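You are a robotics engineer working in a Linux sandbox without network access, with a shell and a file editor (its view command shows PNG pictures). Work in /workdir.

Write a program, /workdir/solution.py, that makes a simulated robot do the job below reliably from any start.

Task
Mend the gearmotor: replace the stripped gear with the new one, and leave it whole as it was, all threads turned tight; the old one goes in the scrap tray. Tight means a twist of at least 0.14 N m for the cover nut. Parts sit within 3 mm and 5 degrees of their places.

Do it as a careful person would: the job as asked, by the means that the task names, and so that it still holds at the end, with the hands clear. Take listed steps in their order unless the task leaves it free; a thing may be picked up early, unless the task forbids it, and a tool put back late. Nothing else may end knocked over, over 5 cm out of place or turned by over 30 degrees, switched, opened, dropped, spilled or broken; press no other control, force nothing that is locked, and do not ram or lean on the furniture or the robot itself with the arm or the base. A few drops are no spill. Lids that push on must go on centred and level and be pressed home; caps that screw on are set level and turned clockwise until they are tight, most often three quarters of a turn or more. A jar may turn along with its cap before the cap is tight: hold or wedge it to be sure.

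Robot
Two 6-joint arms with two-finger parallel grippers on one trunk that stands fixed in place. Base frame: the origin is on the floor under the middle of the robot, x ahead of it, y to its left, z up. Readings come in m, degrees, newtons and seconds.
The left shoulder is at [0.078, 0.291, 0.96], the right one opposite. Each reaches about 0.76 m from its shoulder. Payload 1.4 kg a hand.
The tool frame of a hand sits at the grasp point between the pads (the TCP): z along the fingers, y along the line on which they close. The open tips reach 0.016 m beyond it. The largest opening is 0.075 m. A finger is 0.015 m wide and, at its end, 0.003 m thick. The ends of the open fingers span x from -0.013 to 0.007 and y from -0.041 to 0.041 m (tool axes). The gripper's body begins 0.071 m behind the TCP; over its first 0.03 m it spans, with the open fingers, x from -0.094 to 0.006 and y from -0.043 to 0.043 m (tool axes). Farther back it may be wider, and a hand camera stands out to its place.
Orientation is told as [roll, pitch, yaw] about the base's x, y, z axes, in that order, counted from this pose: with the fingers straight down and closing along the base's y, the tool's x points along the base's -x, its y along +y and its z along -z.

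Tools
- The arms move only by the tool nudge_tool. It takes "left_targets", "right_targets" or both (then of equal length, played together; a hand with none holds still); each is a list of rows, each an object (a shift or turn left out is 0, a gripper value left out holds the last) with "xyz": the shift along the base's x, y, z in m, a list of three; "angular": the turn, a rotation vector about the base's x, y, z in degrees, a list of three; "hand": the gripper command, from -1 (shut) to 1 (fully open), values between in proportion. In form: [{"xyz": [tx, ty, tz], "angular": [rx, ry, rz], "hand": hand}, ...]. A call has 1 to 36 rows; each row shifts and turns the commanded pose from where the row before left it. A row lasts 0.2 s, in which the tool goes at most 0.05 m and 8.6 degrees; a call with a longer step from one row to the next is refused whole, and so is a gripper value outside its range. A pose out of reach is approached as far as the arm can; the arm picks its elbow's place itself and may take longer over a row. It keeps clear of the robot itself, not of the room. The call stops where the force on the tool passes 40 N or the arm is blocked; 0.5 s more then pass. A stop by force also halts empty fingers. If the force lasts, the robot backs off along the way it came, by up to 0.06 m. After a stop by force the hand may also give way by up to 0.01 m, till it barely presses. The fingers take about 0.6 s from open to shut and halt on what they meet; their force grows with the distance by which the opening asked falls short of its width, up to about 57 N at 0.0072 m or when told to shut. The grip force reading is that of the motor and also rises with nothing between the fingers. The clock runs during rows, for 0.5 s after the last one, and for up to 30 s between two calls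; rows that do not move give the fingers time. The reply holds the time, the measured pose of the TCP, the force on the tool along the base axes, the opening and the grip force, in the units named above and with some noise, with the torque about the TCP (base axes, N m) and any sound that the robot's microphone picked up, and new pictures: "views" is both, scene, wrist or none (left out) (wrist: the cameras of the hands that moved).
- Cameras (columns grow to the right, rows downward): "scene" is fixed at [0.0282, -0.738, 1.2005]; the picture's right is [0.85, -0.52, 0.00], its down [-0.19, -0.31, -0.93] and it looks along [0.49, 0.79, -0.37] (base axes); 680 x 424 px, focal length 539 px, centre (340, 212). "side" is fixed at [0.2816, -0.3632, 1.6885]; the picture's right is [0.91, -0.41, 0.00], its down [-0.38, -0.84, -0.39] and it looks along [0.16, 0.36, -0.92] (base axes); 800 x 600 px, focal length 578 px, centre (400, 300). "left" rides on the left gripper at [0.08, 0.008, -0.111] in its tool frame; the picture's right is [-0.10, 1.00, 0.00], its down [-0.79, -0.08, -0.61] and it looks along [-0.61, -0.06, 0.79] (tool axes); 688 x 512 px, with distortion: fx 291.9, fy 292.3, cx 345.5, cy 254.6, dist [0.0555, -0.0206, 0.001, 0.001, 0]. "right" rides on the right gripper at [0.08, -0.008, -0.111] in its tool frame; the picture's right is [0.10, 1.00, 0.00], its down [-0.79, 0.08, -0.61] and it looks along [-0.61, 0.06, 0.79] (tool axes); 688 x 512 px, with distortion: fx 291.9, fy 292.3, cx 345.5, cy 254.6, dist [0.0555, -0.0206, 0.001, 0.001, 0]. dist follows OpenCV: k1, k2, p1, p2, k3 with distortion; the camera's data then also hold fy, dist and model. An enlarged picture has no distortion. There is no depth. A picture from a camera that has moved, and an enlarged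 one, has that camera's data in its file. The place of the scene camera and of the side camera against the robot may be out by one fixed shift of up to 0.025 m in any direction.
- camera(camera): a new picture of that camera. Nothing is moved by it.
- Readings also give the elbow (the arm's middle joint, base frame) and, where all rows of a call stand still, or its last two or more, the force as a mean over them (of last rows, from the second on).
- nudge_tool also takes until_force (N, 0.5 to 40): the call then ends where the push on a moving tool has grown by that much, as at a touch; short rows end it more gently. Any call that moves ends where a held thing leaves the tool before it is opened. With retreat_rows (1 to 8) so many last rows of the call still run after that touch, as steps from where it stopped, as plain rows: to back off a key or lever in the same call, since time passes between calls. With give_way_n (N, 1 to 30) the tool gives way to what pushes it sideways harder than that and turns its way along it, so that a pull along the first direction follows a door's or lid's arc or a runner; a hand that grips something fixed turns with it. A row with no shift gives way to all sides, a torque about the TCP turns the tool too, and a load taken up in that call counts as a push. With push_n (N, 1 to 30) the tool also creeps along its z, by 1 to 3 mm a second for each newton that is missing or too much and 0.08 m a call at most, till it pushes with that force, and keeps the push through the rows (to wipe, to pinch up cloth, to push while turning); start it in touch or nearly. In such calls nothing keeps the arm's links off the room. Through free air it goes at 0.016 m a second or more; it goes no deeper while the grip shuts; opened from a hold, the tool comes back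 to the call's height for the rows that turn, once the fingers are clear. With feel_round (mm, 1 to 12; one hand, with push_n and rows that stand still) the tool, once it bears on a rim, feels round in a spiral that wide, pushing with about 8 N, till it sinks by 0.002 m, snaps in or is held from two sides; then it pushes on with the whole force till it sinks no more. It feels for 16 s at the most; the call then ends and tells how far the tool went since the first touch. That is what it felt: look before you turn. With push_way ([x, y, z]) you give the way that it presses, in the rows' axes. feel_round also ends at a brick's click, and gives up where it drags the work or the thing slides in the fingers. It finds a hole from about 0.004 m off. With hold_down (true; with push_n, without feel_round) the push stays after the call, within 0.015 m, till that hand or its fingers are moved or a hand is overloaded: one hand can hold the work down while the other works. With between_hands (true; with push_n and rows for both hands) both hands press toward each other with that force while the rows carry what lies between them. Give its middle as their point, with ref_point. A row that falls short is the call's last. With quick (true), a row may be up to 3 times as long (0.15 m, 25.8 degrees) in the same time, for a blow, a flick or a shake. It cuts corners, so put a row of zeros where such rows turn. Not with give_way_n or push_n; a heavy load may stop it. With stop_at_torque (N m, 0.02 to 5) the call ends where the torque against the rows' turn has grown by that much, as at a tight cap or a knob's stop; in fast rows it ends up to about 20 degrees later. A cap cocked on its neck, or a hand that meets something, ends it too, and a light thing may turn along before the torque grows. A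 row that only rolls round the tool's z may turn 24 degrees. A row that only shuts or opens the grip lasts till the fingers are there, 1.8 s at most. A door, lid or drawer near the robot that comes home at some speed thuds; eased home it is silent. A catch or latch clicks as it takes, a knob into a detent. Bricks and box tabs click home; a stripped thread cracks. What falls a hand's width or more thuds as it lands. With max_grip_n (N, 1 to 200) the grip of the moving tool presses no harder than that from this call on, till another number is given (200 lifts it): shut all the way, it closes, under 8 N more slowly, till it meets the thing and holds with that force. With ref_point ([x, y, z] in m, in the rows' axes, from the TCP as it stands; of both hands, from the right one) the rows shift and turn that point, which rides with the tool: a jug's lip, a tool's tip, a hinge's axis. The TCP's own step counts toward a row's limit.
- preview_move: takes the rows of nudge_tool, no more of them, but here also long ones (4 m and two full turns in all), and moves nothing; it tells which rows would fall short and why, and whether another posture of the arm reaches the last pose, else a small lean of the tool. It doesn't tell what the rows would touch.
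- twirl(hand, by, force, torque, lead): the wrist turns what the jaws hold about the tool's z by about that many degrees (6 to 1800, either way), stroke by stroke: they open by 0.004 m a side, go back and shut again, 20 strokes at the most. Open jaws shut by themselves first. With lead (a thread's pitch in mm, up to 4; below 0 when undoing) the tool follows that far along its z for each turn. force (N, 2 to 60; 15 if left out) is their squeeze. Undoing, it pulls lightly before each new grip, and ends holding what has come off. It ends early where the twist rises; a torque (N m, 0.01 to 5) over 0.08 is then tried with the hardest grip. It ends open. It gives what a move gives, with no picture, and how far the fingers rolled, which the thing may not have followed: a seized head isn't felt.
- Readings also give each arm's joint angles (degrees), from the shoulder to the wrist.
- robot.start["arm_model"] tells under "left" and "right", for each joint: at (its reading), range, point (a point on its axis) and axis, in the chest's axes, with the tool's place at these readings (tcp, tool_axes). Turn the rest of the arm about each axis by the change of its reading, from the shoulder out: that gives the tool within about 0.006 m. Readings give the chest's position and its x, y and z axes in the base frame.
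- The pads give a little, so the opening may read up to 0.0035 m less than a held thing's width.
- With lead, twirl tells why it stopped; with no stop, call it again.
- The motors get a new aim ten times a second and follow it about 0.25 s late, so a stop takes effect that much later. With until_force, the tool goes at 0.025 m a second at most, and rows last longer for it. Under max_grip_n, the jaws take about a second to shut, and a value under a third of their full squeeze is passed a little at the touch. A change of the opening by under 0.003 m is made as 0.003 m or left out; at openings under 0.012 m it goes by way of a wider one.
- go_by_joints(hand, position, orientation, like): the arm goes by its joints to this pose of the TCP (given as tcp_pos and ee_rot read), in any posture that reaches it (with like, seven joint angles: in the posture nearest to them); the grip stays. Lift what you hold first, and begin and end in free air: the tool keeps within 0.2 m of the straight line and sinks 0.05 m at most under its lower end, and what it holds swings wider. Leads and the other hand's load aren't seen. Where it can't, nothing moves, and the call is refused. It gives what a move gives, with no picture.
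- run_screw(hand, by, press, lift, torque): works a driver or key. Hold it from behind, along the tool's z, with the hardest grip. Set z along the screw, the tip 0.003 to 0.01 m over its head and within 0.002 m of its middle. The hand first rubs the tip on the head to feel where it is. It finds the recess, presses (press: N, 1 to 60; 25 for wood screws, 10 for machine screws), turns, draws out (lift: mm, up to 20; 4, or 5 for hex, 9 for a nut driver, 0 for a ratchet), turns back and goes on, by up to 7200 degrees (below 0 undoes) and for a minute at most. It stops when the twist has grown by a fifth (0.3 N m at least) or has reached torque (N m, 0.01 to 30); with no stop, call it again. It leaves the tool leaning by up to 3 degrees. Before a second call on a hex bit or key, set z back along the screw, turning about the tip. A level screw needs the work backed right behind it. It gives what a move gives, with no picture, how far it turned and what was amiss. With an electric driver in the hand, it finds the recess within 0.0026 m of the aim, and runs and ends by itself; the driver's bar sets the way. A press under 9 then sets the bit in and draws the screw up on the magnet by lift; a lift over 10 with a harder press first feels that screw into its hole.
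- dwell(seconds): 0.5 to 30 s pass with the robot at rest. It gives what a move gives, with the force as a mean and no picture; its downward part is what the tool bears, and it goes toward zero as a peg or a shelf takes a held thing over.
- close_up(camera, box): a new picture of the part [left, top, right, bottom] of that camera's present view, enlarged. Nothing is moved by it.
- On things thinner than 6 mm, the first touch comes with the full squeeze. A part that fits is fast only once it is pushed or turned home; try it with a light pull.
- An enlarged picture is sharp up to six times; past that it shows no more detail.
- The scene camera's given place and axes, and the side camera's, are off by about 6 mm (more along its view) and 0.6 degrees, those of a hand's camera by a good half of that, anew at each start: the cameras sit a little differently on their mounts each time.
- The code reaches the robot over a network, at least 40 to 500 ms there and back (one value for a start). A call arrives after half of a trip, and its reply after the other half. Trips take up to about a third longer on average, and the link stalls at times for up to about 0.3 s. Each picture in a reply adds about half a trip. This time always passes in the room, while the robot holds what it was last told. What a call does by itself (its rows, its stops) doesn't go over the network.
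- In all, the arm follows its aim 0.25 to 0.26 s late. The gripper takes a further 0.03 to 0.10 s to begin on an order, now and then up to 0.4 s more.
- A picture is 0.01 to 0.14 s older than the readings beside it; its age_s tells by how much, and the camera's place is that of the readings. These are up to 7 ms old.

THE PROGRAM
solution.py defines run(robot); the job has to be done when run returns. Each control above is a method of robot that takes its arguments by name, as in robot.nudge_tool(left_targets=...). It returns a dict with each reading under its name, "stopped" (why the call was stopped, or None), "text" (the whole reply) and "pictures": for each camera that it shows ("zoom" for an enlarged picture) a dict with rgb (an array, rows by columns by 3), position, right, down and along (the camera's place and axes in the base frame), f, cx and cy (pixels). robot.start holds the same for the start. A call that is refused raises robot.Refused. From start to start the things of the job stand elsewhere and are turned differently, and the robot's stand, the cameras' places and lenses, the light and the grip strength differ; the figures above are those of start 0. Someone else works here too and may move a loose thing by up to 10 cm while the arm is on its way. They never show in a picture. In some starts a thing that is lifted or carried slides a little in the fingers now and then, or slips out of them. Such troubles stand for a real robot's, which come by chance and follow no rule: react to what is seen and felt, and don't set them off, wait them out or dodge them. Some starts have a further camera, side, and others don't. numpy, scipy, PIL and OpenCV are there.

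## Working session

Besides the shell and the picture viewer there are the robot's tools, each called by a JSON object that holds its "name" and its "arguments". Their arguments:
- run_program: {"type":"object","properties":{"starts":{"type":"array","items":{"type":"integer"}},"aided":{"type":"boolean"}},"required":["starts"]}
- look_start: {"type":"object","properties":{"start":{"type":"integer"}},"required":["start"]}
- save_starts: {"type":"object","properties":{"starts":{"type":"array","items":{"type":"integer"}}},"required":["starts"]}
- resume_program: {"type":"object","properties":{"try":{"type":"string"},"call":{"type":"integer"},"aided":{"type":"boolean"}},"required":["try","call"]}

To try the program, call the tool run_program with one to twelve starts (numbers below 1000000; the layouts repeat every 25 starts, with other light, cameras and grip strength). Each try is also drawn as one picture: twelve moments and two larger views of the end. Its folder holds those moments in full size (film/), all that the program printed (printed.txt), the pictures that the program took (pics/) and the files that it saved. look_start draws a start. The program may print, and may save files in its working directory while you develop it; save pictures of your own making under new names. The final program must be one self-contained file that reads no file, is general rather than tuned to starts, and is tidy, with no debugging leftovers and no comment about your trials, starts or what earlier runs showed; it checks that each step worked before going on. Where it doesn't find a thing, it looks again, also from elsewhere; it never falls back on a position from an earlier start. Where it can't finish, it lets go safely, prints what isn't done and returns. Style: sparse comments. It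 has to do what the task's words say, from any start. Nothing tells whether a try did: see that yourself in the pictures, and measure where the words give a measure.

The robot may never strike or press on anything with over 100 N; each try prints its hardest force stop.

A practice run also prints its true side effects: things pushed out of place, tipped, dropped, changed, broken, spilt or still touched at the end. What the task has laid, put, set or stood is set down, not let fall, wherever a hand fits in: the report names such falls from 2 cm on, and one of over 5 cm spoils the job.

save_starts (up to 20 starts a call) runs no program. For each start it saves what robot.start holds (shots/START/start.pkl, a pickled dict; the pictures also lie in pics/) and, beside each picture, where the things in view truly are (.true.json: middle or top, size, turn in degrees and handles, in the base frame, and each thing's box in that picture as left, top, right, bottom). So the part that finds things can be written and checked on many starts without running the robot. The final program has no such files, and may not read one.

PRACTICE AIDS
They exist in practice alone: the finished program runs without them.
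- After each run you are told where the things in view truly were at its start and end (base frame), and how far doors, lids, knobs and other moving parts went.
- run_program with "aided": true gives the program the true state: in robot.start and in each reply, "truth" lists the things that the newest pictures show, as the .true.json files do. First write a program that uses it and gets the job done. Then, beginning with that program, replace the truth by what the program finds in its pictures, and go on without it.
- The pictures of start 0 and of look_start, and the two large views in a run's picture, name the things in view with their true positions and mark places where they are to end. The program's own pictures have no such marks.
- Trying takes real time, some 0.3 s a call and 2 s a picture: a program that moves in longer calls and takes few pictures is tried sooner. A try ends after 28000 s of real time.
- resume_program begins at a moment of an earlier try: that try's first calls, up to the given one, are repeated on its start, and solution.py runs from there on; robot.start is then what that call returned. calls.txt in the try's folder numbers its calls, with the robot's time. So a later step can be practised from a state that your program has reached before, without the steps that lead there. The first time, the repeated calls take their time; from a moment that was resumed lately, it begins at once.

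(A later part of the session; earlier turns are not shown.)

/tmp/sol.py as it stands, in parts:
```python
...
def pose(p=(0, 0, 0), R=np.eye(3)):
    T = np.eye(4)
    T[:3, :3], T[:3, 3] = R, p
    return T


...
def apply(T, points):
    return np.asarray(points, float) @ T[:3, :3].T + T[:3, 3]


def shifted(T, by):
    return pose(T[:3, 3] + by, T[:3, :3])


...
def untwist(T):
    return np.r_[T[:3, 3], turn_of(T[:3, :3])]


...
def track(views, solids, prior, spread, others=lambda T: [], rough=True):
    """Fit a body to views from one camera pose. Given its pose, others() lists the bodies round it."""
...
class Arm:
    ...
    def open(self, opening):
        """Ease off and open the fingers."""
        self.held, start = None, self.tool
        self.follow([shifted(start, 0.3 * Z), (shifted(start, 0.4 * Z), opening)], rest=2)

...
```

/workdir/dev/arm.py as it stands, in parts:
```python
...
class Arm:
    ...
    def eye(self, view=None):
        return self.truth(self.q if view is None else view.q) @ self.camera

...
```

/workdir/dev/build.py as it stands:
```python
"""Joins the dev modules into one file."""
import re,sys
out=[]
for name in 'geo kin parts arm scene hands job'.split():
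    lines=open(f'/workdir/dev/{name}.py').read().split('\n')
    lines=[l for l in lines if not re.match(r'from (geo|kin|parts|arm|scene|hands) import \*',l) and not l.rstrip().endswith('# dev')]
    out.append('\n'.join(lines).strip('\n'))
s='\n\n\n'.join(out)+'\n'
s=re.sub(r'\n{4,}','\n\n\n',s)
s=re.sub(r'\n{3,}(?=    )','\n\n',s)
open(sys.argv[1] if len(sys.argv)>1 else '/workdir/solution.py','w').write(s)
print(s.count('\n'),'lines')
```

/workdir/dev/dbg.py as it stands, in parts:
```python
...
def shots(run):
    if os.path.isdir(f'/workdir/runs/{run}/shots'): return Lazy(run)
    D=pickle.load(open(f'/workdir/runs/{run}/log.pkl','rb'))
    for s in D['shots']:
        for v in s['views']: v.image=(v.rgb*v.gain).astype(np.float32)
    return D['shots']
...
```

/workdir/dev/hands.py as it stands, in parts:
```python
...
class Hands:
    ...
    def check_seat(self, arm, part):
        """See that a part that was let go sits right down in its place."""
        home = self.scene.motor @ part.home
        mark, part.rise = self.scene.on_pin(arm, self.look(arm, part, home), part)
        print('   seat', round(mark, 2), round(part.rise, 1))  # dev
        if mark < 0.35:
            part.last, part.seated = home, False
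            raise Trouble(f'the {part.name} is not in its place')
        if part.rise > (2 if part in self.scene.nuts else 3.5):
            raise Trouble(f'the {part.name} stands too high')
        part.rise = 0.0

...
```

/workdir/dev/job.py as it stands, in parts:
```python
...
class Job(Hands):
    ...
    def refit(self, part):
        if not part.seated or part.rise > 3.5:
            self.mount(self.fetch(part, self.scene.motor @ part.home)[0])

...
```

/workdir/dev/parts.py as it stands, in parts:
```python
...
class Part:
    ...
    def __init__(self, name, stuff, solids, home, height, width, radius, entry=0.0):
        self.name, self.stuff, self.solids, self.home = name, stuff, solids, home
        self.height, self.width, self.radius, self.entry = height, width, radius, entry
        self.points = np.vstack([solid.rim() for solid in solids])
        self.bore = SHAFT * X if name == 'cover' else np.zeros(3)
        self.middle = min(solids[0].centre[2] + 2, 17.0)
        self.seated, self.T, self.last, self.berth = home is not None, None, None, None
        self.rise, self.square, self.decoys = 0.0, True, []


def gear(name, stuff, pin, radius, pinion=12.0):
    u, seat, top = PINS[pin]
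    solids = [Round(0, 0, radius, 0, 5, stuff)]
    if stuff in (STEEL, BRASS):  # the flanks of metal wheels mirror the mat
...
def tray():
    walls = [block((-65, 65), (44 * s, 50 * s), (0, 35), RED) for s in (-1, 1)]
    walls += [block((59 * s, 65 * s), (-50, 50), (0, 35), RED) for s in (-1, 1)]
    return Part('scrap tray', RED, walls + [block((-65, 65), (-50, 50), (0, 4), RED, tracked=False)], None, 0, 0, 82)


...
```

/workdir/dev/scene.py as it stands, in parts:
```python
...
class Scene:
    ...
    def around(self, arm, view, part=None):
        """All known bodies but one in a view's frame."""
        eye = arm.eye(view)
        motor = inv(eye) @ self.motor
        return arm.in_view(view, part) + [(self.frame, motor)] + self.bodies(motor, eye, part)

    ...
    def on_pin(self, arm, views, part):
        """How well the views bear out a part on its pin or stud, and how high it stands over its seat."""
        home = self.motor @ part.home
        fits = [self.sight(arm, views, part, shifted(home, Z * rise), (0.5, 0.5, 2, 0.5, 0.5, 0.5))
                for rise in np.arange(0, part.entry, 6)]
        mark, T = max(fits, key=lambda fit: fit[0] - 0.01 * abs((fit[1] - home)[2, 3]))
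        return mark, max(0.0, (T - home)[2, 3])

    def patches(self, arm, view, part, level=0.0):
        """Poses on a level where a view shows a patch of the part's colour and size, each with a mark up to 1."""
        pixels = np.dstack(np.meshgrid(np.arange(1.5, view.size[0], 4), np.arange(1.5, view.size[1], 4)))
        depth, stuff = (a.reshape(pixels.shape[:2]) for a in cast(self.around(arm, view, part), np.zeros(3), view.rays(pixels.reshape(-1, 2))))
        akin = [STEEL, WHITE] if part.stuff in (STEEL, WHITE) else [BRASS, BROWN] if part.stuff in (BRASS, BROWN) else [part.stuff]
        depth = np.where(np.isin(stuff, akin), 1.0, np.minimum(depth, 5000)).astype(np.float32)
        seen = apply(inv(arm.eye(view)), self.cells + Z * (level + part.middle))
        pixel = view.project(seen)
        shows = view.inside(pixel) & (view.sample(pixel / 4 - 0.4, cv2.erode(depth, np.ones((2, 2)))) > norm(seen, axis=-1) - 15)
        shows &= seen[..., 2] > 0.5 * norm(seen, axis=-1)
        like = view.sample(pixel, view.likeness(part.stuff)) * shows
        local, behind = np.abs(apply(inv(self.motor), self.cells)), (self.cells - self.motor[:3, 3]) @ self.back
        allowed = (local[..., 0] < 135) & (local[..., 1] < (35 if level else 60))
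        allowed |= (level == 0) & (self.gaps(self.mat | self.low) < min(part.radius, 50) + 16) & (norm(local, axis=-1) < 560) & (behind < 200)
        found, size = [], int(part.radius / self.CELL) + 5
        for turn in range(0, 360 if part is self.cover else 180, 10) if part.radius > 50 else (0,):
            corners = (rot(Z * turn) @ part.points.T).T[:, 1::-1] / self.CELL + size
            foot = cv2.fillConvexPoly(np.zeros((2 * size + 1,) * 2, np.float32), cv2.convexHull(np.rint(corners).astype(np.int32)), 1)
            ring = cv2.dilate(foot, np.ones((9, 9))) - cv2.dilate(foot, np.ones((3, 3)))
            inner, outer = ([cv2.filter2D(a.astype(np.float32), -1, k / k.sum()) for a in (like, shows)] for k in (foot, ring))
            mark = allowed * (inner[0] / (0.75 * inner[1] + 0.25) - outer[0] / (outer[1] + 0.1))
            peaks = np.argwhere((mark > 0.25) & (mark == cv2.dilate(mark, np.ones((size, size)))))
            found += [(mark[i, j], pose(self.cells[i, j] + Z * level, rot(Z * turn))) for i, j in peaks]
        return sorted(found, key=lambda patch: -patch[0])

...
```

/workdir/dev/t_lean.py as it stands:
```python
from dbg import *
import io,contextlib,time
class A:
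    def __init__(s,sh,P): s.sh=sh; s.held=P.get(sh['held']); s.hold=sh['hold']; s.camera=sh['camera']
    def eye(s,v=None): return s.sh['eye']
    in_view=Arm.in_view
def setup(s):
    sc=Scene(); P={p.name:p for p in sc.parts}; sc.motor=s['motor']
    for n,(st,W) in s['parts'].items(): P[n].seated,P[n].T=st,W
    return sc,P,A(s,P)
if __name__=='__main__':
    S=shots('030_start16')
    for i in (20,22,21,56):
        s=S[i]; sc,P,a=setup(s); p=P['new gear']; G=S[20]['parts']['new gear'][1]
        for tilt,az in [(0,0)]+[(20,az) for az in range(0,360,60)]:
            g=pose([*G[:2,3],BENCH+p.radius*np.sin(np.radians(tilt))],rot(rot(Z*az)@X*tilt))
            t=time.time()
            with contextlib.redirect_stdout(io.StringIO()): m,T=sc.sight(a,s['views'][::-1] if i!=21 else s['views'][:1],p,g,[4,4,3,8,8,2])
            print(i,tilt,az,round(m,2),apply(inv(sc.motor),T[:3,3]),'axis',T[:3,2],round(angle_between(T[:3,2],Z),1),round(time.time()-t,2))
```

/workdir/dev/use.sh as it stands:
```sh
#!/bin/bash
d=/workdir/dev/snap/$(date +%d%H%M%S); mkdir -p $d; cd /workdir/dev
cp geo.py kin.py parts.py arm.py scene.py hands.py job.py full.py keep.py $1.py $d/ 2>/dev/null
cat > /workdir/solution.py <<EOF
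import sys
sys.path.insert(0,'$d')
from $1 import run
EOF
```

```bash
cd /workdir/dev; cat > t_seat.py <<'E'
from t_lean import *
R={}
def quiet(f,*a):
    with contextlib.redirect_stdout(io.StringIO()): return f(*a)
for st in (1,2,3,4,5,6,7,8,9,10):
    S=shots(f'030_start{st}')
    for i,s in enumerate(S):
        kind,name=s['tag'].split(' ',1)
        if kind not in('seated','tight','held','scrapped'): continue
        sc,P,a=setup(s); p=P[name]; views=s['views'] if p.radius>50 else s['views'][::-1]
        if kind in('seated','tight'):
            R.setdefault((name,kind),[]).append(quiet(sc.on_pin,a,views,p))
            nxt={'new gear':'black gear','black gear':'blue gear','blue gear':'gold gear','gold gear':'output gear','output gear':'cover','cover':'first nut'}.get(name)
            if nxt: R.setdefault((nxt,'absent'),[]).append(quiet(sc.on_pin,a,s['views'],P[nxt]))
        elif kind=='scrapped':
            m,T=quiet(sc.sight,a,views,p,p.T,(3,3,2,1,1,1)); R.setdefault((name,kind),[]).append((m,norm(apply(inv(sc.tray.T),T[:3,3]))))
        elif 'nut' in name:
            G=s['tool']@s['hold']; m,T=quiet(sc.sight,a,views,p,G,(2,2,1.5,1,1,2)); R.setdefault((name,kind),[]).append((m,untwist(inv(G)@T)[0]))
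for k,v in sorted(R.items()): print(f'{k[0]:14s}{k[1]:9s}',' '.join(f'{m:.2f}/{r:.1f}' for m,r in v))
S=shots('030_start16')
for i in (20,22,21,56):
    s=S[i]; sc,P,a=setup(s); p=P['new gear']; G=S[20]['parts']['new gear'][1]
    m,T=quiet(sc.recognise,a,s['views'][::-1],p,G,(5,5,2,1,1,4),True); print(i,round(m,2),T[:3,2],apply(inv(sc.motor),T[:3,3]))
E
python t_seat.py
```

```text
black gear    absent    0.13/0.7 0.05/0.8 0.14/0.1 0.17/1.0 0.14/0.0 0.11/2.4 0.08/1.0 0.13/0.0 0.28/0.0 0.18/0.0
black gear    seated    0.68/2.1 0.73/0.0 0.75/0.0 0.69/0.4 0.80/0.0 0.66/0.0 0.61/3.6 0.74/0.1 0.74/0.2 0.67/0.3
blue gear     absent    0.14/1.6 0.10/0.4 0.03/0.0 0.03/0.0 0.10/2.2 0.09/2.8 0.03/0.0 0.09/0.0 0.10/1.6 0.11/1.9
blue gear     seated    0.75/0.3 0.79/0.3 0.59/0.0 0.65/1.5 0.82/0.0 0.64/1.2 0.70/1.7 0.74/0.0 0.75/3.8 0.77/0.1
cover         absent    0.15/0.0 0.12/0.0 0.09/0.0 0.11/0.8 0.11/1.0 0.13/0.0 0.11/0.4 0.15/0.0 0.12/0.4 0.18/0.0
cover         seated    0.85/0.2 0.89/0.5 0.77/0.8 0.88/1.1 0.78/0.8 0.59/0.6 0.75/0.6 0.88/0.5 0.84/0.3 0.82/0.4
first nut     absent    0.00/0.0 0.00/0.0 0.00/0.0 0.00/0.0 0.20/0.0 0.00/0.0 0.00/0.0 0.00/0.0 0.00/0.0 0.00/0.0
first nut     held      0.88/-0.5 0.75/0.5 0.77/0.7 0.81/-0.2 0.80/-0.3 0.84/0.2 0.89/-0.0 0.85/0.8 0.84/-0.3 0.84/0.4 0.82/1.2 0.85/0.4 0.92/1.2 0.81/0.7 0.81/0.8 0.83/0.3
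first nut     tight     0.91/0.0 0.92/0.5 0.88/0.0 0.91/0.2 0.89/0.2 0.90/0.4 0.92/0.0 0.92/0.1 0.89/0.0 0.93/0.0
gold gear     absent    0.14/1.7 0.11/0.0 0.09/4.6 0.10/4.3 0.17/0.0 0.10/0.0 0.12/4.4 0.15/2.7 0.10/4.4 0.14/1.6
gold gear     seated    0.67/0.0 0.58/3.7 0.72/0.0 0.72/1.1 0.75/0.0 0.60/0.3 0.70/0.1 0.64/0.9 0.60/0.4 0.70/3.5
new gear      seated    0.80/0.0 0.74/0.0 0.75/0.0 0.75/0.0 0.74/0.0 0.70/0.0 0.70/0.0 0.79/0.0 0.72/0.0 0.74/0.0
output gear   absent    0.15/0.0 0.12/1.2 0.13/0.0 0.14/3.4 0.11/0.0 0.12/0.3 0.15/0.4 0.09/1.6 0.16/0.0 0.05/0.9
output gear   seated    0.72/0.0 0.58/0.0 0.67/0.0 0.69/0.1 0.66/0.4 0.60/0.4 0.68/0.0 0.73/0.2 0.74/0.1 0.62/0.2
second nut    held      0.80/0.9 0.80/0.9 0.91/-0.7 0.91/0.1 0.85/0.7 0.83/0.2 0.85/0.8 0.80/1.2 0.88/1.0 0.78/0.9 0.83/1.2 0.84/0.3
second nut    tight     0.88/0.4 0.90/0.1 0.86/0.1 0.92/0.0 0.90/0.0 0.89/0.1 0.93/0.0 0.89/0.0 0.84/0.0 0.91/0.0
stripped gear scrapped  0.80/2.0 0.63/11.8 0.83/5.0 0.94/8.3 0.70/2.4 0.84/4.0 0.91/7.8 0.77/5.1 0.68/1.6 0.70/8.5
20 0.76 [ 0.18 -0.16  0.97] [85.07 61.18  3.93]
22 0.78 [ 0.17 -0.17  0.97] [85.   60.89  4.13]
21 0.83 [ 0.19 -0.18  0.97] [84.48 61.02  2.28]
56 0.8 [ 0.17 -0.17  0.97] [84.99 61.17  3.87]
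```

```bash
cd /workdir/dev; sed -i 's/fit\[0\] - 0.01 \* abs((fit\[1\] - home)\[2, 3\])/fit[0] - 0.03 * abs((fit[1] - home)[2, 3])/' scene.py; cat >> t_seat.py <<'E'
print('raised by 8 (home lowered)')
R={}
for st in (1,2,3,4,5,6,7,8,9,10):
    S=shots(f'030_start{st}')
    for i,s in enumerate(S):
        kind,name=s['tag'].split(' ',1)
        if kind not in('seated','tight'): continue
        sc,P,a=setup(s); p=P[name]; views=s['views'] if p.radius>50 else s['views'][::-1]
        p.home=shifted(p.home,-Z*{'new gear':5.5,'cover':13.7,'first nut':4.5,'second nut':4.5}.get(name,8))
        R.setdefault((name,kind),[]).append(quiet(sc.on_pin,a,views,p))
for k,v in sorted(R.items()): print(f'{k[0]:14s}{k[1]:9s}',' '.join(f'{m:.2f}/{r:.1f}' for m,r in v))
E
python t_seat.py | grep -v 'absent\|held'
```

```text
black gear    seated    0.66/0.2 0.73/0.0 0.75/0.0 0.69/0.4 0.80/0.0 0.66/0.0 0.58/1.6 0.74/0.1 0.74/0.2 0.67/0.3
blue gear     seated    0.75/0.3 0.79/0.3 0.59/0.0 0.63/0.0 0.82/0.0 0.63/0.0 0.68/0.0 0.74/0.0 0.72/2.0 0.77/0.1
cover         seated    0.85/0.2 0.89/0.5 0.77/0.8 0.88/1.1 0.78/0.8 0.59/0.6 0.75/0.6 0.88/0.5 0.84/0.3 0.82/0.4
first nut     tight     0.91/0.0 0.92/0.5 0.88/0.0 0.91/0.2 0.89/0.2 0.90/0.4 0.92/0.0 0.92/0.1 0.89/0.0 0.93/0.0
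gold gear     seated    0.67/0.0 0.58/3.7 0.72/0.0 0.72/1.1 0.75/0.0 0.60/0.3 0.70/0.1 0.64/0.9 0.60/0.4 0.68/1.5
new gear      seated    0.80/0.0 0.74/0.0 0.75/0.0 0.75/0.0 0.74/0.0 0.70/0.0 0.70/0.0 0.79/0.0 0.72/0.0 0.74/0.0
output gear   seated    0.72/0.0 0.58/0.0 0.67/0.0 0.69/0.1 0.66/0.4 0.60/0.4 0.68/0.0 0.73/0.2 0.74/0.1 0.62/0.2
second nut    tight     0.88/0.4 0.90/0.1 0.86/0.1 0.92/0.0 0.90/0.0 0.89/0.1 0.93/0.0 0.89/0.0 0.84/0.0 0.91/0.0
stripped gear scrapped  0.80/2.0 0.63/11.8 0.83/5.0 0.94/8.3 0.70/2.4 0.84/4.0 0.91/7.8 0.77/5.1 0.68/1.6 0.70/8.5
20 0.76 [ 0.18 -0.16  0.97] [85.07 61.18  3.93]
22 0.78 [ 0.17 -0.17  0.97] [85.   60.89  4.13]
21 0.83 [ 0.19 -0.18  0.97] [84.48 61.02  2.28]
56 0.8 [ 0.17 -0.17  0.97] [84.99 61.17  3.87]
raised by 8 (home lowered)
black gear    seated    0.68/4.3 0.70/3.9 0.74/7.2 0.68/5.8 0.78/7.3 0.66/7.2 0.58/3.9 0.74/7.5 0.64/4.0 0.67/7.7
blue gear     seated    0.75/7.6 0.79/5.6 0.59/5.2 0.63/5.6 0.80/5.4 0.81/5.3 0.73/5.1 0.74/5.6 0.64/5.5 0.74/5.7
cover         seated    0.87/4.2 0.89/4.3 0.82/5.7 0.84/5.3 0.78/7.4 0.54/4.0 0.76/4.5 0.87/4.4 0.84/4.4 0.80/4.4
first nut     tight     0.90/3.0 0.91/3.6 0.89/3.2 0.92/3.3 0.90/3.2 0.89/3.7 0.92/3.0 0.93/3.2 0.91/2.9 0.93/3.1
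gold gear     seated    0.67/4.5 0.49/5.8 0.88/5.7 0.69/6.8 0.72/6.4 0.65/6.1 0.71/7.4 0.61/6.3 0.67/5.3 0.70/6.2
new gear      seated    0.81/4.2 0.74/5.5 0.75/3.6 0.77/3.8 0.75/3.9 0.71/5.6 0.72/3.8 0.79/4.0 0.70/5.4 0.74/5.5
output gear   seated    0.73/5.5 0.58/4.9 0.67/6.3 0.72/6.1 0.67/6.2 0.61/5.9 0.68/6.1 0.77/5.8 0.75/5.8 0.61/5.5
second nut    tight     0.86/3.7 0.89/3.3 0.86/3.8 0.92/3.1 0.91/3.2 0.90/3.4 0.93/3.0 0.89/3.1 0.87/3.2 0.91/2.9
```

```bash
cd /workdir/dev; python - <<'E'
s=open('scene.py').read()
a=s.index("        home = self.motor @ part.home\n        fits = [self.sight"); b=s.index("    def patches(self")
s=s[:a]+'''        home, others = inv(arm.eye(views[0])) @ self.motor @ part.home, self.around(arm, views[0], part)
        spread = np.diag([0.5, 0.5, 2.0, 0.5, 0.5, 0.5]) ** 2
        fits = [track(views, part.solids, home @ pose(Z * rise), spread, lambda T: others) for rise in np.arange(0, part.entry, 6)]
        fits = [(met.min(), (inv(home) @ T)[2, 3]) for T, _, met in fits]
        mark, rise = max(fits, key=lambda fit: fit[0] - 0.02 * abs(fit[1]))
        return mark, max(0.0, rise)

'''+s[b:]
open('scene.py','w').write(s)
E
python t_seat.py | grep -v 'absent\|held'
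```

```text
black gear    seated    0.67/0.7 0.74/0.5 0.75/0.0 0.72/1.4 0.79/0.0 0.68/0.3 0.62/0.4 0.75/0.2 0.76/0.7 0.67/0.4
blue gear     seated    0.76/0.8 0.79/0.4 0.60/0.0 0.64/0.1 0.84/0.8 0.65/0.0 0.71/0.5 0.74/0.1 0.75/1.1 0.78/0.8
cover         seated    0.85/0.8 0.89/1.9 0.78/2.3 0.88/3.2 0.78/1.6 0.59/2.1 0.77/2.2 0.88/1.7 0.84/1.0 0.82/1.3
first nut     tight     0.91/0.1 0.92/0.7 0.88/0.0 0.92/0.3 0.89/0.2 0.90/0.5 0.92/0.0 0.92/0.5 0.90/0.0 0.94/0.3
gold gear     seated    0.68/0.0 0.55/2.8 0.72/0.0 0.72/1.5 0.75/0.2 0.60/0.8 0.70/0.1 0.64/1.2 0.60/0.6 0.69/2.0
new gear      seated    0.80/0.0 0.74/0.0 0.74/0.0 0.76/0.0 0.75/0.0 0.71/0.5 0.71/0.0 0.78/0.0 0.71/0.0 0.74/0.0
output gear   seated    0.74/0.1 0.59/0.0 0.67/0.1 0.71/0.1 0.66/0.5 0.60/0.5 0.68/0.0 0.73/0.3 0.74/0.1 0.62/0.3
second nut    tight     0.89/0.7 0.90/0.1 0.85/0.2 0.92/0.0 0.90/0.0 0.89/0.1 0.93/0.0 0.89/0.0 0.86/0.1 0.92/0.0
stripped gear scrapped  0.80/2.0 0.63/11.8 0.83/5.0 0.94/8.3 0.70/2.4 0.84/4.0 0.91/7.8 0.77/5.1 0.68/1.6 0.70/8.5
20 0.76 [ 0.18 -0.16  0.97] [85.07 61.18  3.93]
22 0.78 [ 0.17 -0.17  0.97] [85.   60.89  4.13]
21 0.83 [ 0.19 -0.18  0.97] [84.48 61.02  2.28]
56 0.8 [ 0.17 -0.17  0.97] [84.99 61.17  3.87]
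raised by 8 (home lowered)
black gear    seated    0.63/5.6 0.70/5.5 0.72/7.6 0.70/8.4 0.79/7.7 0.68/8.2 0.58/5.5 0.75/8.4 0.76/8.5 0.67/8.2
blue gear     seated    0.75/8.6 0.81/8.8 0.59/7.0 0.64/7.4 0.82/8.1 0.81/6.9 0.70/7.0 0.75/7.6 0.71/7.4 0.77/8.0
cover         seated    0.87/14.1 0.89/15.1 0.82/14.9 0.88/16.8 0.78/15.2 0.59/15.5 0.76/15.3 0.88/15.4 0.85/14.8 0.82/15.1
first nut     tight     0.91/4.1 0.92/5.3 0.90/4.3 0.92/4.6 0.90/4.4 0.90/5.1 0.92/4.2 0.93/4.4 0.91/4.0 0.93/4.3
gold gear     seated    0.68/6.3 0.48/8.0 0.89/7.2 0.72/9.4 0.75/7.9 0.65/8.0 0.71/7.9 0.65/8.5 0.67/7.3 0.66/8.6
new gear      seated    0.81/5.1 0.74/5.4 0.75/4.9 0.77/4.9 0.75/5.2 0.71/5.5 0.72/5.0 0.80/5.2 0.71/5.3 0.74/5.4
output gear   seated    0.73/7.6 0.57/7.3 0.67/7.8 0.72/7.9 0.67/8.2 0.63/8.1 0.68/8.0 0.77/7.9 0.75/7.8 0.61/7.8
second nut    tight     0.88/5.0 0.90/4.7 0.86/4.5 0.92/4.1 0.91/4.3 0.89/4.4 0.94/4.1 0.89/4.0 0.87/4.2 0.91/3.9
```

```bash
cd /workdir/dev; python - <<'E'
def sub(f,a,b,n=1):
    s=open(f).read(); assert s.count(a)>=1,(f,a); assert n is None or s.count(a)==n,(f,a,s.count(a)); open(f,'w').write(s.replace(a,b))
sub('parts.py','''        self.rise, self.square, self.decoys = 0.0, True, []
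''','''        self.rise, self.square, self.decoys = 0.0, True, []

    @property
    def at_home(self):
        return self.seated and self.rise < 0.28 * self.entry
''')
sub('hands.py','''        if part.rise > (2 if part in self.scene.nuts else 3.5):
''','''        if not part.at_home:
''')
sub('job.py','''        if not part.seated or part.rise > 3.5:
''','''        if not part.at_home:
''')
E
grep -n "key=lambda" *.py | grep -v "^t_\|^exp\|^cal"; cat exp19.py; bash use.sh full; python build.py /tmp/sol.py; cat /workdir/solution.py
```

```text
arm.py:243:        T, _, best = max(fits, key=lambda fit: fit[2].mean())
hands.py:105:        return max(options, key=lambda option: option[0] + 0.15 * (option[1] is self.busy and option[0] > 0))
hands.py:233:        points = [last] + sorted(points, key=lambda point: norm(point - last))
scene.py:72:        T, info, _, view = max(fits, key=lambda fit: fit[2])
scene.py:151:        mark, rise = max(fits, key=lambda fit: fit[0] - 0.02 * abs(fit[1]))
scene.py:177:        return sorted(found, key=lambda patch: -patch[0])
import full
from full import *
import io,contextlib,re
def run(robot):
    t=robot.start['left_tcp_pos']; 
    s=int(re.search(r'start(\d+)',os.getcwd()).group(1))
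    h=restore(robot,f'028_start{s}/state0.pkl'); sc=h.scene; h.busy=None; M=inv(sc.motor)
    try:
        for a in h.arms:
            a.command=a.reading.copy(); a.go(shifted(a.tool,Z*max(0,BENCH+220-a.tips[2])),100); h.travel(a,h.lookout(a,*LOOKOUTS[-1]),200,exact=False)
        opts=[(h.choose(n,[sc.where(n)]),n) for n in sc.nuts]
        (m,r,hold),nut=min(opts,key=lambda o:o[0][0])
        low,high=h.stroke(r,nut,hold); mid=(low+high)/2
        h.travel(r,h.at_nut(nut,hold,mid,25),exact=False); sc.fix(r,[r.look()])
        rep=robot.camera(camera=r.side); print([k for k in rep])
        def see(tag):
            keep=r.error.copy(),r.doubt.copy(),r.fixed_at; t0=r.tool; J=np.array(r.reply[r.side+'_joint angles'] if r.side+'_joint angles' in r.reply else [0])
            v=r.look(); 
            with contextlib.redirect_stdout(io.StringIO()):
                r.doubt=r.doubt+np.diag(r.DOUBT**2)*np.r_[np.zeros(12),np.ones(6)*40]; ok=sc.fix(r,[v])
            d=r.error[12:]-keep[0][12:]; t1=r.tool
            r.error,r.doubt,r.fixed_at=keep
            moved=untwist(inv(r.reading@r.mount)@v.T)
            print(f'{r.reply["time"]:6.1f}',tag,ok,'q',r.q.round(1),'lag',(r.chain.joints(r.command)-r.q).round(1),'err',d.round(1),'dtool',(t1-t0)[:3,3].round(1),'moved',moved.round(1),'F',r.force)
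        r.mount=Arm(robot,r.side).camera
        for quick in (True,True,False):
          for tag,b in (('high',high),('low ',low),('mid ',mid),('low ',low),('high',high),('mid ',mid)):
            r.follow(h.arc(r,nut,hold,b,25),quick=quick); see(tag+str(int(quick)))
            if tag!='mid ': r.follow([],rest=3); see('  rest')
    except Exception: traceback.print_exc(file=__import__('sys').stdout)
    print('\n'*3+'.'*1500)
1666 lines
import sys
sys.path.insert(0,'/workdir/dev/snap/28152010')
from full import run
```

{"name": "run_program", "arguments": {"starts": [100,111,112,113,115,116,117,118,119,120,121,122]}}

```text
start 100: the program ran to its end; ended at 1052 s after 578 calls; force stops 0; side effects: none; picture: runs/031_start100/film.png
truly, at the start (base frame, m): new gear middle [0.375, -0.094, 0.747], turned 123.0 degrees; black gear middle [0.51, 0.111, 0.807], turned -90.0 degrees; blue gear middle [0.51, 0.085, 0.814], turned -90.0 degrees; gold gear middle [0.51, 0.058, 0.821], turned -90.0 degrees; output gear middle [0.51, 0.029, 0.839], turned -90.0 degrees; gear cover plate middle [0.51, 0.08, 0.841], turned -90.0 degrees; cover nut middle [0.51, 0.178, 0.845], turned -90.0 degrees; cover nut middle [0.51, -0.018, 0.845], turned -90.0 degrees; stripped gear middle [0.51, 0.137, 0.8], turned -90.0 degrees; scrap tray top [0.51, -0.3, 0.744], turned -90.0 degrees; scrap tray middle [0.51, -0.3, 0.757], turned -90.0 degrees
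truly, at the end (base frame, m): new gear middle [0.51, 0.137, 0.8], turned 61.0 degrees; black gear middle [0.51, 0.111, 0.807], turned 165.0 degrees; blue gear middle [0.51, 0.085, 0.814], turned -69.0 degrees; gold gear middle [0.51, 0.057, 0.821], turned -82.0 degrees; output gear middle [0.51, 0.029, 0.839], turned -91.0 degrees; gear cover plate middle [0.51, 0.08, 0.841], turned -90.0 degrees; cover nut middle [0.51, 0.178, 0.845], turned 103.0 degrees; cover nut middle [0.51, -0.018, 0.845], turned -158.0 degrees; stripped gear middle [0.521, -0.3, 0.751], turned -118.0 degrees; scrap tray top [0.51, -0.3, 0.744], turned -90.0 degrees; scrap tray middle [0.51, -0.3, 0.757], turned -90.0 degrees
  34.01 110.21 -38.18] cmd [39.52 58.2  45.18 65.45 59.37 79.  ] [-3.65 12.3  -8.44]
 1027.4 r rise 0.09 True [ 93.47   1.39 110.09] w 18.8 F [-1.7 -0.6 -3. ] T [ 0.08  0.09 -0.03] 
 1036.0 r    nip 60 idle 0.00 twist 0.08 [ 97.73  -0.12 104.49] w 18.2 F [1.  0.  0.5] T [-0.03  0.    0.08] 
 1037.4 r    nip 55 idle 0.00 twist 0.11 [ 97.97   0.12 104.58] w 18.2 F [2.2 0.5 1.1] T [0.03 0.02 0.11] 
 1038.7 r    nip 50 idle 0.00 twist 0.17 [ 97.74   0.07 104.71] w 18.2 F [0.9 0.4 0.7] T [-0.02 -0.09  0.17] 
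 1040.1 r    nip 45 idle 0.00 twist 0.18 [ 97.68   0.29 104.82] w 18.2 F [0.7 0.  0.5] T [ 0.09 -0.01  0.18] 
 1041.5 r    nip 40 idle 0.00 twist 0.25 [ 97.87   0.31 104.79] w 18.2 F [ 0.9 -0.6  0.1] T [ 0.1  -0.05  0.25] 
 1042.9 r    nip 35 idle 0.00 twist 0.27 [ 98.21   0.15 104.54] w 18.2 F [ 0.4 -0.5 -0.6] T [ 0.   -0.07  0.27] 
   fix right True  0.84 maha 5.9 dtool [-0.24  0.92 -0.25] [0.07 0.14 0.11] [33. 37. 79. 30. 90. -1.]
   shot 52 over second nut
   seat 0.92 0.7
DONE



............................................................................................................................................................................................................................................................................................................................................................................................................................................................................................................................................................................................................................................................................................................................................................................................................................................................................................................................................................................................................................................................................................................................................................................................................................................................................................................................................................................................................................................................................................................................................................

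start 111: the program ran to its end; ended at 1105 s after 584 calls; force stops 0; side effects: none; picture: runs/031_start111/film.png
truly, at the start (base frame, m): new gear middle [0.483, -0.089, 0.747], turned -26.0 degrees; black gear middle [0.51, 0.211, 0.807], turned -90.0 degrees; blue gear middle [0.51, 0.185, 0.814], turned -90.0 degrees; gold gear middle [0.51, 0.158, 0.821], turned -90.0 degrees; output gear middle [0.51, 0.129, 0.839], turned -90.0 degrees; gear cover plate middle [0.51, 0.18, 0.841], turned -90.0 degrees; cover nut middle [0.51, 0.278, 0.845], turned -90.0 degrees; cover nut middle [0.51, 0.082, 0.845], turned -90.0 degrees; stripped gear middle [0.51, 0.237, 0.8], turned -90.0 degrees; scrap tray top [0.51, -0.2, 0.744], turned -90.0 degrees; scrap tray middle [0.51, -0.2, 0.757], turned -90.0 degrees
truly, at the end (base frame, m): new gear middle [0.51, 0.237, 0.8], turned 4.0 degrees; black gear middle [0.51, 0.211, 0.807], turned -87.0 degrees; blue gear middle [0.51, 0.185, 0.814], turned -161.0 degrees; gold gear middle [0.51, 0.157, 0.821], turned 146.0 degrees; output gear middle [0.51, 0.129, 0.839], turned -109.0 degrees; gear cover plate middle [0.51, 0.181, 0.841], turned -90.0 degrees; cover nut middle [0.51, 0.278, 0.845], turned -64.0 degrees; cover nut middle [0.51, 0.082, 0.845], turned -128.0 degrees; stripped gear middle [0.508, -0.196, 0.751], turned -69.0 degrees; scrap tray top [0.51, -0.2, 0.744], turned -90.0 degrees; scrap tray middle [0.51, -0.2, 0.757], turned -90.0 degrees
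8.6 F [-0.7 -0.6 -0.9] T [-0.04  0.03  0.14] 
 1086.4 l    nip -26 idle 0.00 twist 0.12 [ 98.67   0.22 103.64] w 18.6 F [ 0.9 -0.7 -0.5] T [0.03 0.01 0.12] 
 1087.9 l    nip -31 idle 0.00 twist 0.14 [ 99.01   0.01 103.79] w 18.6 F [ 1.2 -0.3  1. ] T [-0.09  0.16  0.14] 
 1089.4 l    nip -36 idle 0.00 twist 0.14 [ 99.16  -0.11 103.75] w 18.6 F [ 0.7  0.2 -1.8] T [-0.12  0.14  0.14] 
 1090.9 l    nip -41 idle 0.00 twist 0.17 [ 99.29   0.1  103.17] w 18.6 F [-0.7  0.   0.6] T [-0.1   0.06  0.17] 
 1092.4 l    nip -46 idle 0.00 twist 0.18 [ 99.7    0.18 103.53] w 18.6 F [-1.6 -1.   0.9] T [0.1  0.03 0.18] 
 1094.0 l    nip -51 idle 0.00 twist 0.25 [100.1    0.24 103.59] w 18.3 F [ 1.2 -0.9  0.6] T [ 0.04 -0.05  0.25] 
 1095.5 l    nip -56 idle 0.00 twist 0.30 [100.84   0.42 103.43] w 18.3 F [-1.  -0.1  0.2] T [-0.08  0.17  0.3 ] 
   fix left True  0.9 maha 3.7 dtool [ 1.27  0.92 -1.97] [ 0.18 -0.14  0.02] [-24.  45.  63.  53.  77.  27.]
   shot 54 over second nut
   seat 0.92 0.0
DONE



.........................................................................................................................................................................................................................................................................................................................................................................................................................................................................................................................................................................................................................................................................................................................................................................................................................................................................................................................................................................................................................................................................................................................................................................................................................................................................................................................................................................................................................................................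...................................................................................................

start 112: the program ran to its end; ended at 966 s after 546 calls; force stops 0; side effects: none; picture: runs/031_start112/film.png
truly, at the start (base frame, m): new gear middle [0.374, 0.115, 0.747], turned -87.0 degrees; black gear middle [0.46, 0.061, 0.807], turned -90.0 degrees; blue gear middle [0.46, 0.035, 0.814], turned -90.0 degrees; gold gear middle [0.46, 0.008, 0.821], turned -90.0 degrees; output gear middle [0.46, -0.021, 0.839], turned -90.0 degrees; gear cover plate middle [0.46, 0.03, 0.841], turned -90.0 degrees; cover nut middle [0.46, 0.128, 0.845], turned -90.0 degrees; cover nut middle [0.46, -0.068, 0.845], turned -90.0 degrees; stripped gear middle [0.46, 0.087, 0.8], turned -90.0 degrees; scrap tray top [0.46, -0.35, 0.744], turned -90.0 degrees; scrap tray middle [0.46, -0.35, 0.757], turned -90.0 degrees
truly, at the end (base frame, m): new gear middle [0.46, 0.087, 0.8], turned -87.0 degrees; black gear middle [0.46, 0.061, 0.807], turned -88.0 degrees; blue gear middle [0.46, 0.035, 0.814], turned -101.0 degrees; gold gear middle [0.46, 0.007, 0.821], turned -39.0 degrees; output gear middle [0.46, -0.021, 0.839], turned -89.0 degrees; gear cover plate middle [0.46, 0.031, 0.841], turned -90.0 degrees; cover nut middle [0.46, 0.128, 0.845], turned -74.0 degrees; cover nut middle [0.46, -0.068, 0.845], turned -168.0 degrees; stripped gear middle [0.463, -0.353, 0.751], turned -115.0 degrees; scrap tray top [0.46, -0.35, 0.744], turned -90.0 degrees; scrap tray middle [0.46, -0.35, 0.757], turned -90.0 degrees
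943.5', "right joints allow a turn about the tool's z of: [120.0, -120.0]", 'stopped in row 10 (right hand): the torque grew by the amount asked; the commanded pose is now the measured one'] q [30.96 43.8  69.55 53.85 89.71 -0.92] cmd [ 29.77  45.57  67.11  68.17  79.85 109.86] [ 4.62  6.42 -3.92]
  943.5 r rise 0.20 True [ 99.93   0.65 106.26] w 18.7 F [-0.4  1.   0.2] T [-0.18 -0.08 -0.11] 
  953.4 r    nip 56 idle 0.01 twist 0.13 [ 98.82   1.28 103.19] w 18.7 F [0.  0.  0.4] T [-0.01  0.04  0.14] 
  954.8 r    nip 51 idle 0.01 twist 0.19 [ 98.44   1.49 103.19] w 18.7 F [2.4 0.8 1. ] T [0.06 0.23 0.2 ] 
  956.1 r    nip 46 idle 0.01 twist 0.23 [ 98.93   1.82 103.3 ] w 18.7 F [ 0.1 -0.4  0.3] T [-0.06  0.03  0.24] 
  957.5 r    nip 41 idle 0.01 twist 0.26 [ 99.06   1.96 103.21] w 18.7 F [ 1.5 -0.4  0.8] T [0.12 0.15 0.27] 
   fix right True  0.84 maha 7.9 dtool [-0.92  1.6  -0.95] [-0.04  0.    0.33] [ 31.  44.  65.  60.  91. -13.]
   shot 54 over second nut
   seat 0.88 0.0
DONE



.........................................................................................................................................................................................................................................................................................................................................................................................................................................................................................................................................................................................................................................................................................................................................................................................................................................................................................................................................................................................................................................................................................................................................................................................................................................................................................................................................................................................................................................................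...................................................................................................

start 113: the program ran to its end; ended at 1117 s after 587 calls; force stops 0; side effects: none; picture: runs/031_start113/film.png
truly, at the start (base frame, m): new gear middle [0.368, -0.083, 0.751], turned -112.0 degrees; black gear middle [0.46, 0.161, 0.807], turned -90.0 degrees; blue gear middle [0.46, 0.135, 0.814], turned -90.0 degrees; gold gear middle [0.46, 0.108, 0.821], turned -90.0 degrees; output gear middle [0.46, 0.079, 0.839], turned -90.0 degrees; gear cover plate middle [0.46, 0.13, 0.841], turned -90.0 degrees; cover nut middle [0.46, 0.228, 0.845], turned -90.0 degrees; cover nut middle [0.46, 0.032, 0.845], turned -90.0 degrees; stripped gear middle [0.46, 0.187, 0.8], turned -90.0 degrees; scrap tray top [0.46, -0.25, 0.744], turned -90.0 degrees; scrap tray middle [0.46, -0.25, 0.757], turned -90.0 degrees; leaflet middle [0.659, 0.149, 0.873], turned -80.0 degrees
truly, at the end (base frame, m): new gear middle [0.46, 0.187, 0.8], turned -158.0 degrees; black gear middle [0.46, 0.161, 0.807], turned -161.0 degrees; blue gear middle [0.46, 0.135, 0.814], turned -92.0 degrees; gold gear middle [0.46, 0.108, 0.821], turned -96.0 degrees; output gear middle [0.46, 0.079, 0.839], turned -90.0 degrees; gear cover plate middle [0.46, 0.131, 0.841], turned -90.0 degrees; cover nut middle [0.46, 0.228, 0.845], turned -91.0 degrees; cover nut middle [0.46, 0.032, 0.845], turned -59.0 degrees; stripped gear middle [0.454, -0.248, 0.751], turned -60.0 degrees; scrap tray top [0.46, -0.25, 0.744], turned -90.0 degrees; scrap tray middle [0.46, -0.25, 0.757], turned -90.0 degrees
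F [-1.2  0.  -2.2] T [-0.05  0.    0.15] 
 1098.8 l    nip -19 idle 0.03 twist 0.17 [ 99.34  -0.77 103.86] w 18.8 F [-1.1 -0.7  0.2] T [ 0.22 -0.03  0.2 ] 
 1100.3 l    nip -24 idle 0.03 twist 0.20 [ 99.39  -0.7  104.01] w 18.8 F [ 0.2 -0.8 -0.4] T [ 0.   -0.02  0.23] 
 1101.8 l    nip -29 idle 0.03 twist 0.15 [ 99.57   0.11 103.74] w 18.8 F [ 1.4 -1.1 -0.2] T [0.04 0.08 0.18] 
 1103.3 l    nip -34 idle 0.03 twist 0.10 [100.01   0.31 103.87] w 18.5 F [ 1.4 -0.4 -0.9] T [ 0.18 -0.05  0.13] 
 1104.8 l    nip -39 idle 0.03 twist 0.17 [100.51   0.39 103.7 ] w 18.2 F [-0.5 -0.7 -0.7] T [-0.01  0.04  0.2 ] 
 1106.3 l    nip -44 idle 0.03 twist 0.21 [100.61   0.33 103.62] w 18.2 F [-0.2 -1.6  0.6] T [ 0.07 -0.06  0.24] 
 1107.9 l    nip -49 idle 0.03 twist 0.27 [101.01   0.04 103.64] w 18.2 F [ 0.6 -1.   1.9] T [-0.06  0.05  0.3 ] 
   fix left True  0.86 maha 5.4 dtool [ 1.13  0.94 -2.04] [ 0.21 -0.11  0.19] [-33.  51.  53.  67.  86.  10.]
   shot 57 over second nut
   seat 0.87 0.0
DONE



.........................................................................................................................................................................................................................................................................................................................................................................................................................................................................................................................................................................................................................................................................................................................................................................................................................................................................................................................................................................................................................................................................................................................................................................................................................................................................................................................................................................................................................................................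...................................................................................................

start 115: the program ran to its end; ended at 1145 s after 626 calls; force stops 0; side effects: none; picture: runs/031_start115/film.png
truly, at the start (base frame, m): new gear middle [0.446, 0.024, 0.747], turned 9.0 degrees; black gear middle [0.51, 0.111, 0.807], turned -90.0 degrees; blue gear middle [0.51, 0.085, 0.814], turned -90.0 degrees; gold gear middle [0.51, 0.058, 0.821], turned -90.0 degrees; output gear middle [0.51, 0.029, 0.839], turned -90.0 degrees; gear cover plate middle [0.51, 0.08, 0.841], turned -90.0 degrees; cover nut middle [0.51, 0.178, 0.845], turned -90.0 degrees; cover nut middle [0.51, -0.018, 0.845], turned -90.0 degrees; stripped gear middle [0.51, 0.137, 0.8], turned -90.0 degrees; scrap tray top [0.536, -0.174, 0.744], turned -61.0 degrees; scrap tray middle [0.536, -0.174, 0.757], turned -61.0 degrees
truly, at the end (base frame, m): new gear middle [0.51, 0.137, 0.8], turned -67.0 degrees; black gear middle [0.51, 0.111, 0.807], turned -88.0 degrees; blue gear middle [0.51, 0.085, 0.814], turned -88.0 degrees; gold gear middle [0.51, 0.058, 0.821], turned -25.0 degrees; output gear middle [0.51, 0.029, 0.839], turned -106.0 degrees; gear cover plate middle [0.51, 0.081, 0.841], turned -90.0 degrees; cover nut middle [0.51, 0.178, 0.845], turned -147.0 degrees; cover nut middle [0.51, -0.018, 0.845], turned -95.0 degrees; stripped gear middle [0.539, -0.174, 0.751], turned -9.0 degrees; scrap tray top [0.536, -0.174, 0.744], turned -61.0 degrees; scrap tray middle [0.536, -0.174, 0.757], turned -61.0 degrees
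 18.9 F [ 0.4  0.  -0.2] T [-0.09  0.02  0.13] 
 1127.0 l    nip -26 idle 0.00 twist 0.17 [ 97.83  -0.91 104.09] w 18.9 F [ 1.7 -0.9 -0.2] T [-0.04  0.03  0.17] 
 1128.4 l    nip -31 idle 0.00 twist 0.24 [ 97.96  -0.8  103.9 ] w 18.9 F [ 0.1 -0.7 -1. ] T [0.   0.04 0.24] 
 1129.8 l    nip -36 idle 0.00 twist 0.18 [ 97.94  -0.32 103.92] w 18.9 F [ 0.5 -1.9  2.3] T [0.08 0.   0.18] 
 1131.2 l    nip -41 idle 0.00 twist 0.16 [ 98.11  -0.98 103.66] w 18.4 F [-1.5  0.1 -0.3] T [ 0.05 -0.05  0.16] 
 1132.6 l    nip -46 idle 0.00 twist 0.16 [ 97.91  -1.01 103.81] w 18.4 F [-0.9  0.8 -0.1] T [-0.04  0.13  0.16] 
 1134.0 l    nip -51 idle 0.00 twist 0.21 [ 97.94  -1.16 103.75] w 18.4 F [-1.4 -0.3  0. ] T [-0.12  0.08  0.21] 
 1135.4 l    nip -56 idle 0.00 twist 0.31 [ 97.73  -1.05 103.72] w 18.4 F [-1.  -0.7  0. ] T [-0.06  0.2   0.31] 
   fix left True  0.91 maha 1.2 dtool [ 0.41  1.23 -1.21] [0.23 0.02 0.07] [-34.  46.  65.  39.  81.  15.]
   shot 59 over second nut
   seat 0.88 0.1
DONE



.........................................................................................................................................................................................................................................................................................................................................................................................................................................................................................................................................................................................................................................................................................................................................................................................................................................................................................................................................................................................................................................................................................................................................................................................................................................................................................................................................................................................................................................................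...................................................................................................

start 116: the program ran to its end; ended at 1070 s after 567 calls; force stops 0; side effects: none; picture: runs/031_start116/film.png
truly, at the start (base frame, m): new gear middle [0.472, -0.338, 0.751], turned 100.0 degrees; black gear middle [0.51, -0.211, 0.807], turned -135.0 degrees; blue gear middle [0.491, -0.23, 0.814], turned -135.0 degrees; gold gear middle [0.472, -0.249, 0.821], turned -135.0 degrees; output gear middle [0.452, -0.269, 0.839], turned -135.0 degrees; gear cover plate middle [0.488, -0.233, 0.841], turned -135.0 degrees; cover nut middle [0.557, -0.164, 0.845], turned -135.0 degrees; cover nut middle [0.419, -0.302, 0.845], turned -135.0 degrees; stripped gear middle [0.528, -0.193, 0.8], turned -135.0 degrees; scrap tray top [0.219, -0.502, 0.744], turned -135.0 degrees; scrap tray middle [0.219, -0.502, 0.757], turned -135.0 degrees
truly, at the end (base frame, m): new gear middle [0.528, -0.193, 0.8], turned 176.0 degrees; black gear middle [0.51, -0.211, 0.807], turned -166.0 degrees; blue gear middle [0.491, -0.23, 0.814], turned -137.0 degrees; gold gear middle [0.472, -0.249, 0.821], turned 161.0 degrees; output gear middle [0.452, -0.269, 0.839], turned 178.0 degrees; gear cover plate middle [0.489, -0.233, 0.841], turned -135.0 degrees; cover nut middle [0.557, -0.164, 0.845], turned -133.0 degrees; cover nut middle [0.419, -0.302, 0.845], turned -69.0 degrees; stripped gear middle [0.218, -0.507, 0.751], turned -179.0 degrees; scrap tray top [0.219, -0.502, 0.744], turned -135.0 degrees; scrap tray middle [0.219, -0.502, 0.757], turned -135.0 degrees; leaflet middle [0.649, -0.478, 0.873], turned -149.0 degrees
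.08  90.81  69.29] cmd [ -7.17  17.62 112.15  46.42  91.15 109.25] [0.51 4.72 2.66]
 1043.1 r rise 0.42 True [100.33   2.56 102.72] w 18.5 F [ 0.2  0.8 -0.2] T [ 0.01  0.12 -0.09] 
 1053.7 r    nip 26 idle 0.01 twist 0.15 [ 97.37   1.56 103.87] w 18.7 F [-0.3  0.   0.4] T [0.02 0.01 0.16] 
 1055.2 r    nip 21 idle 0.01 twist 0.12 [ 97.61   1.44 103.97] w 18.7 F [-1.  -0.2 -0.7] T [0.06 0.08 0.13] 
 1056.7 r    nip 16 idle 0.01 twist 0.14 [ 97.59   1.67 103.93] w 18.5 F [-0.9 -0.5 -0.6] T [0.18 0.16 0.15] 
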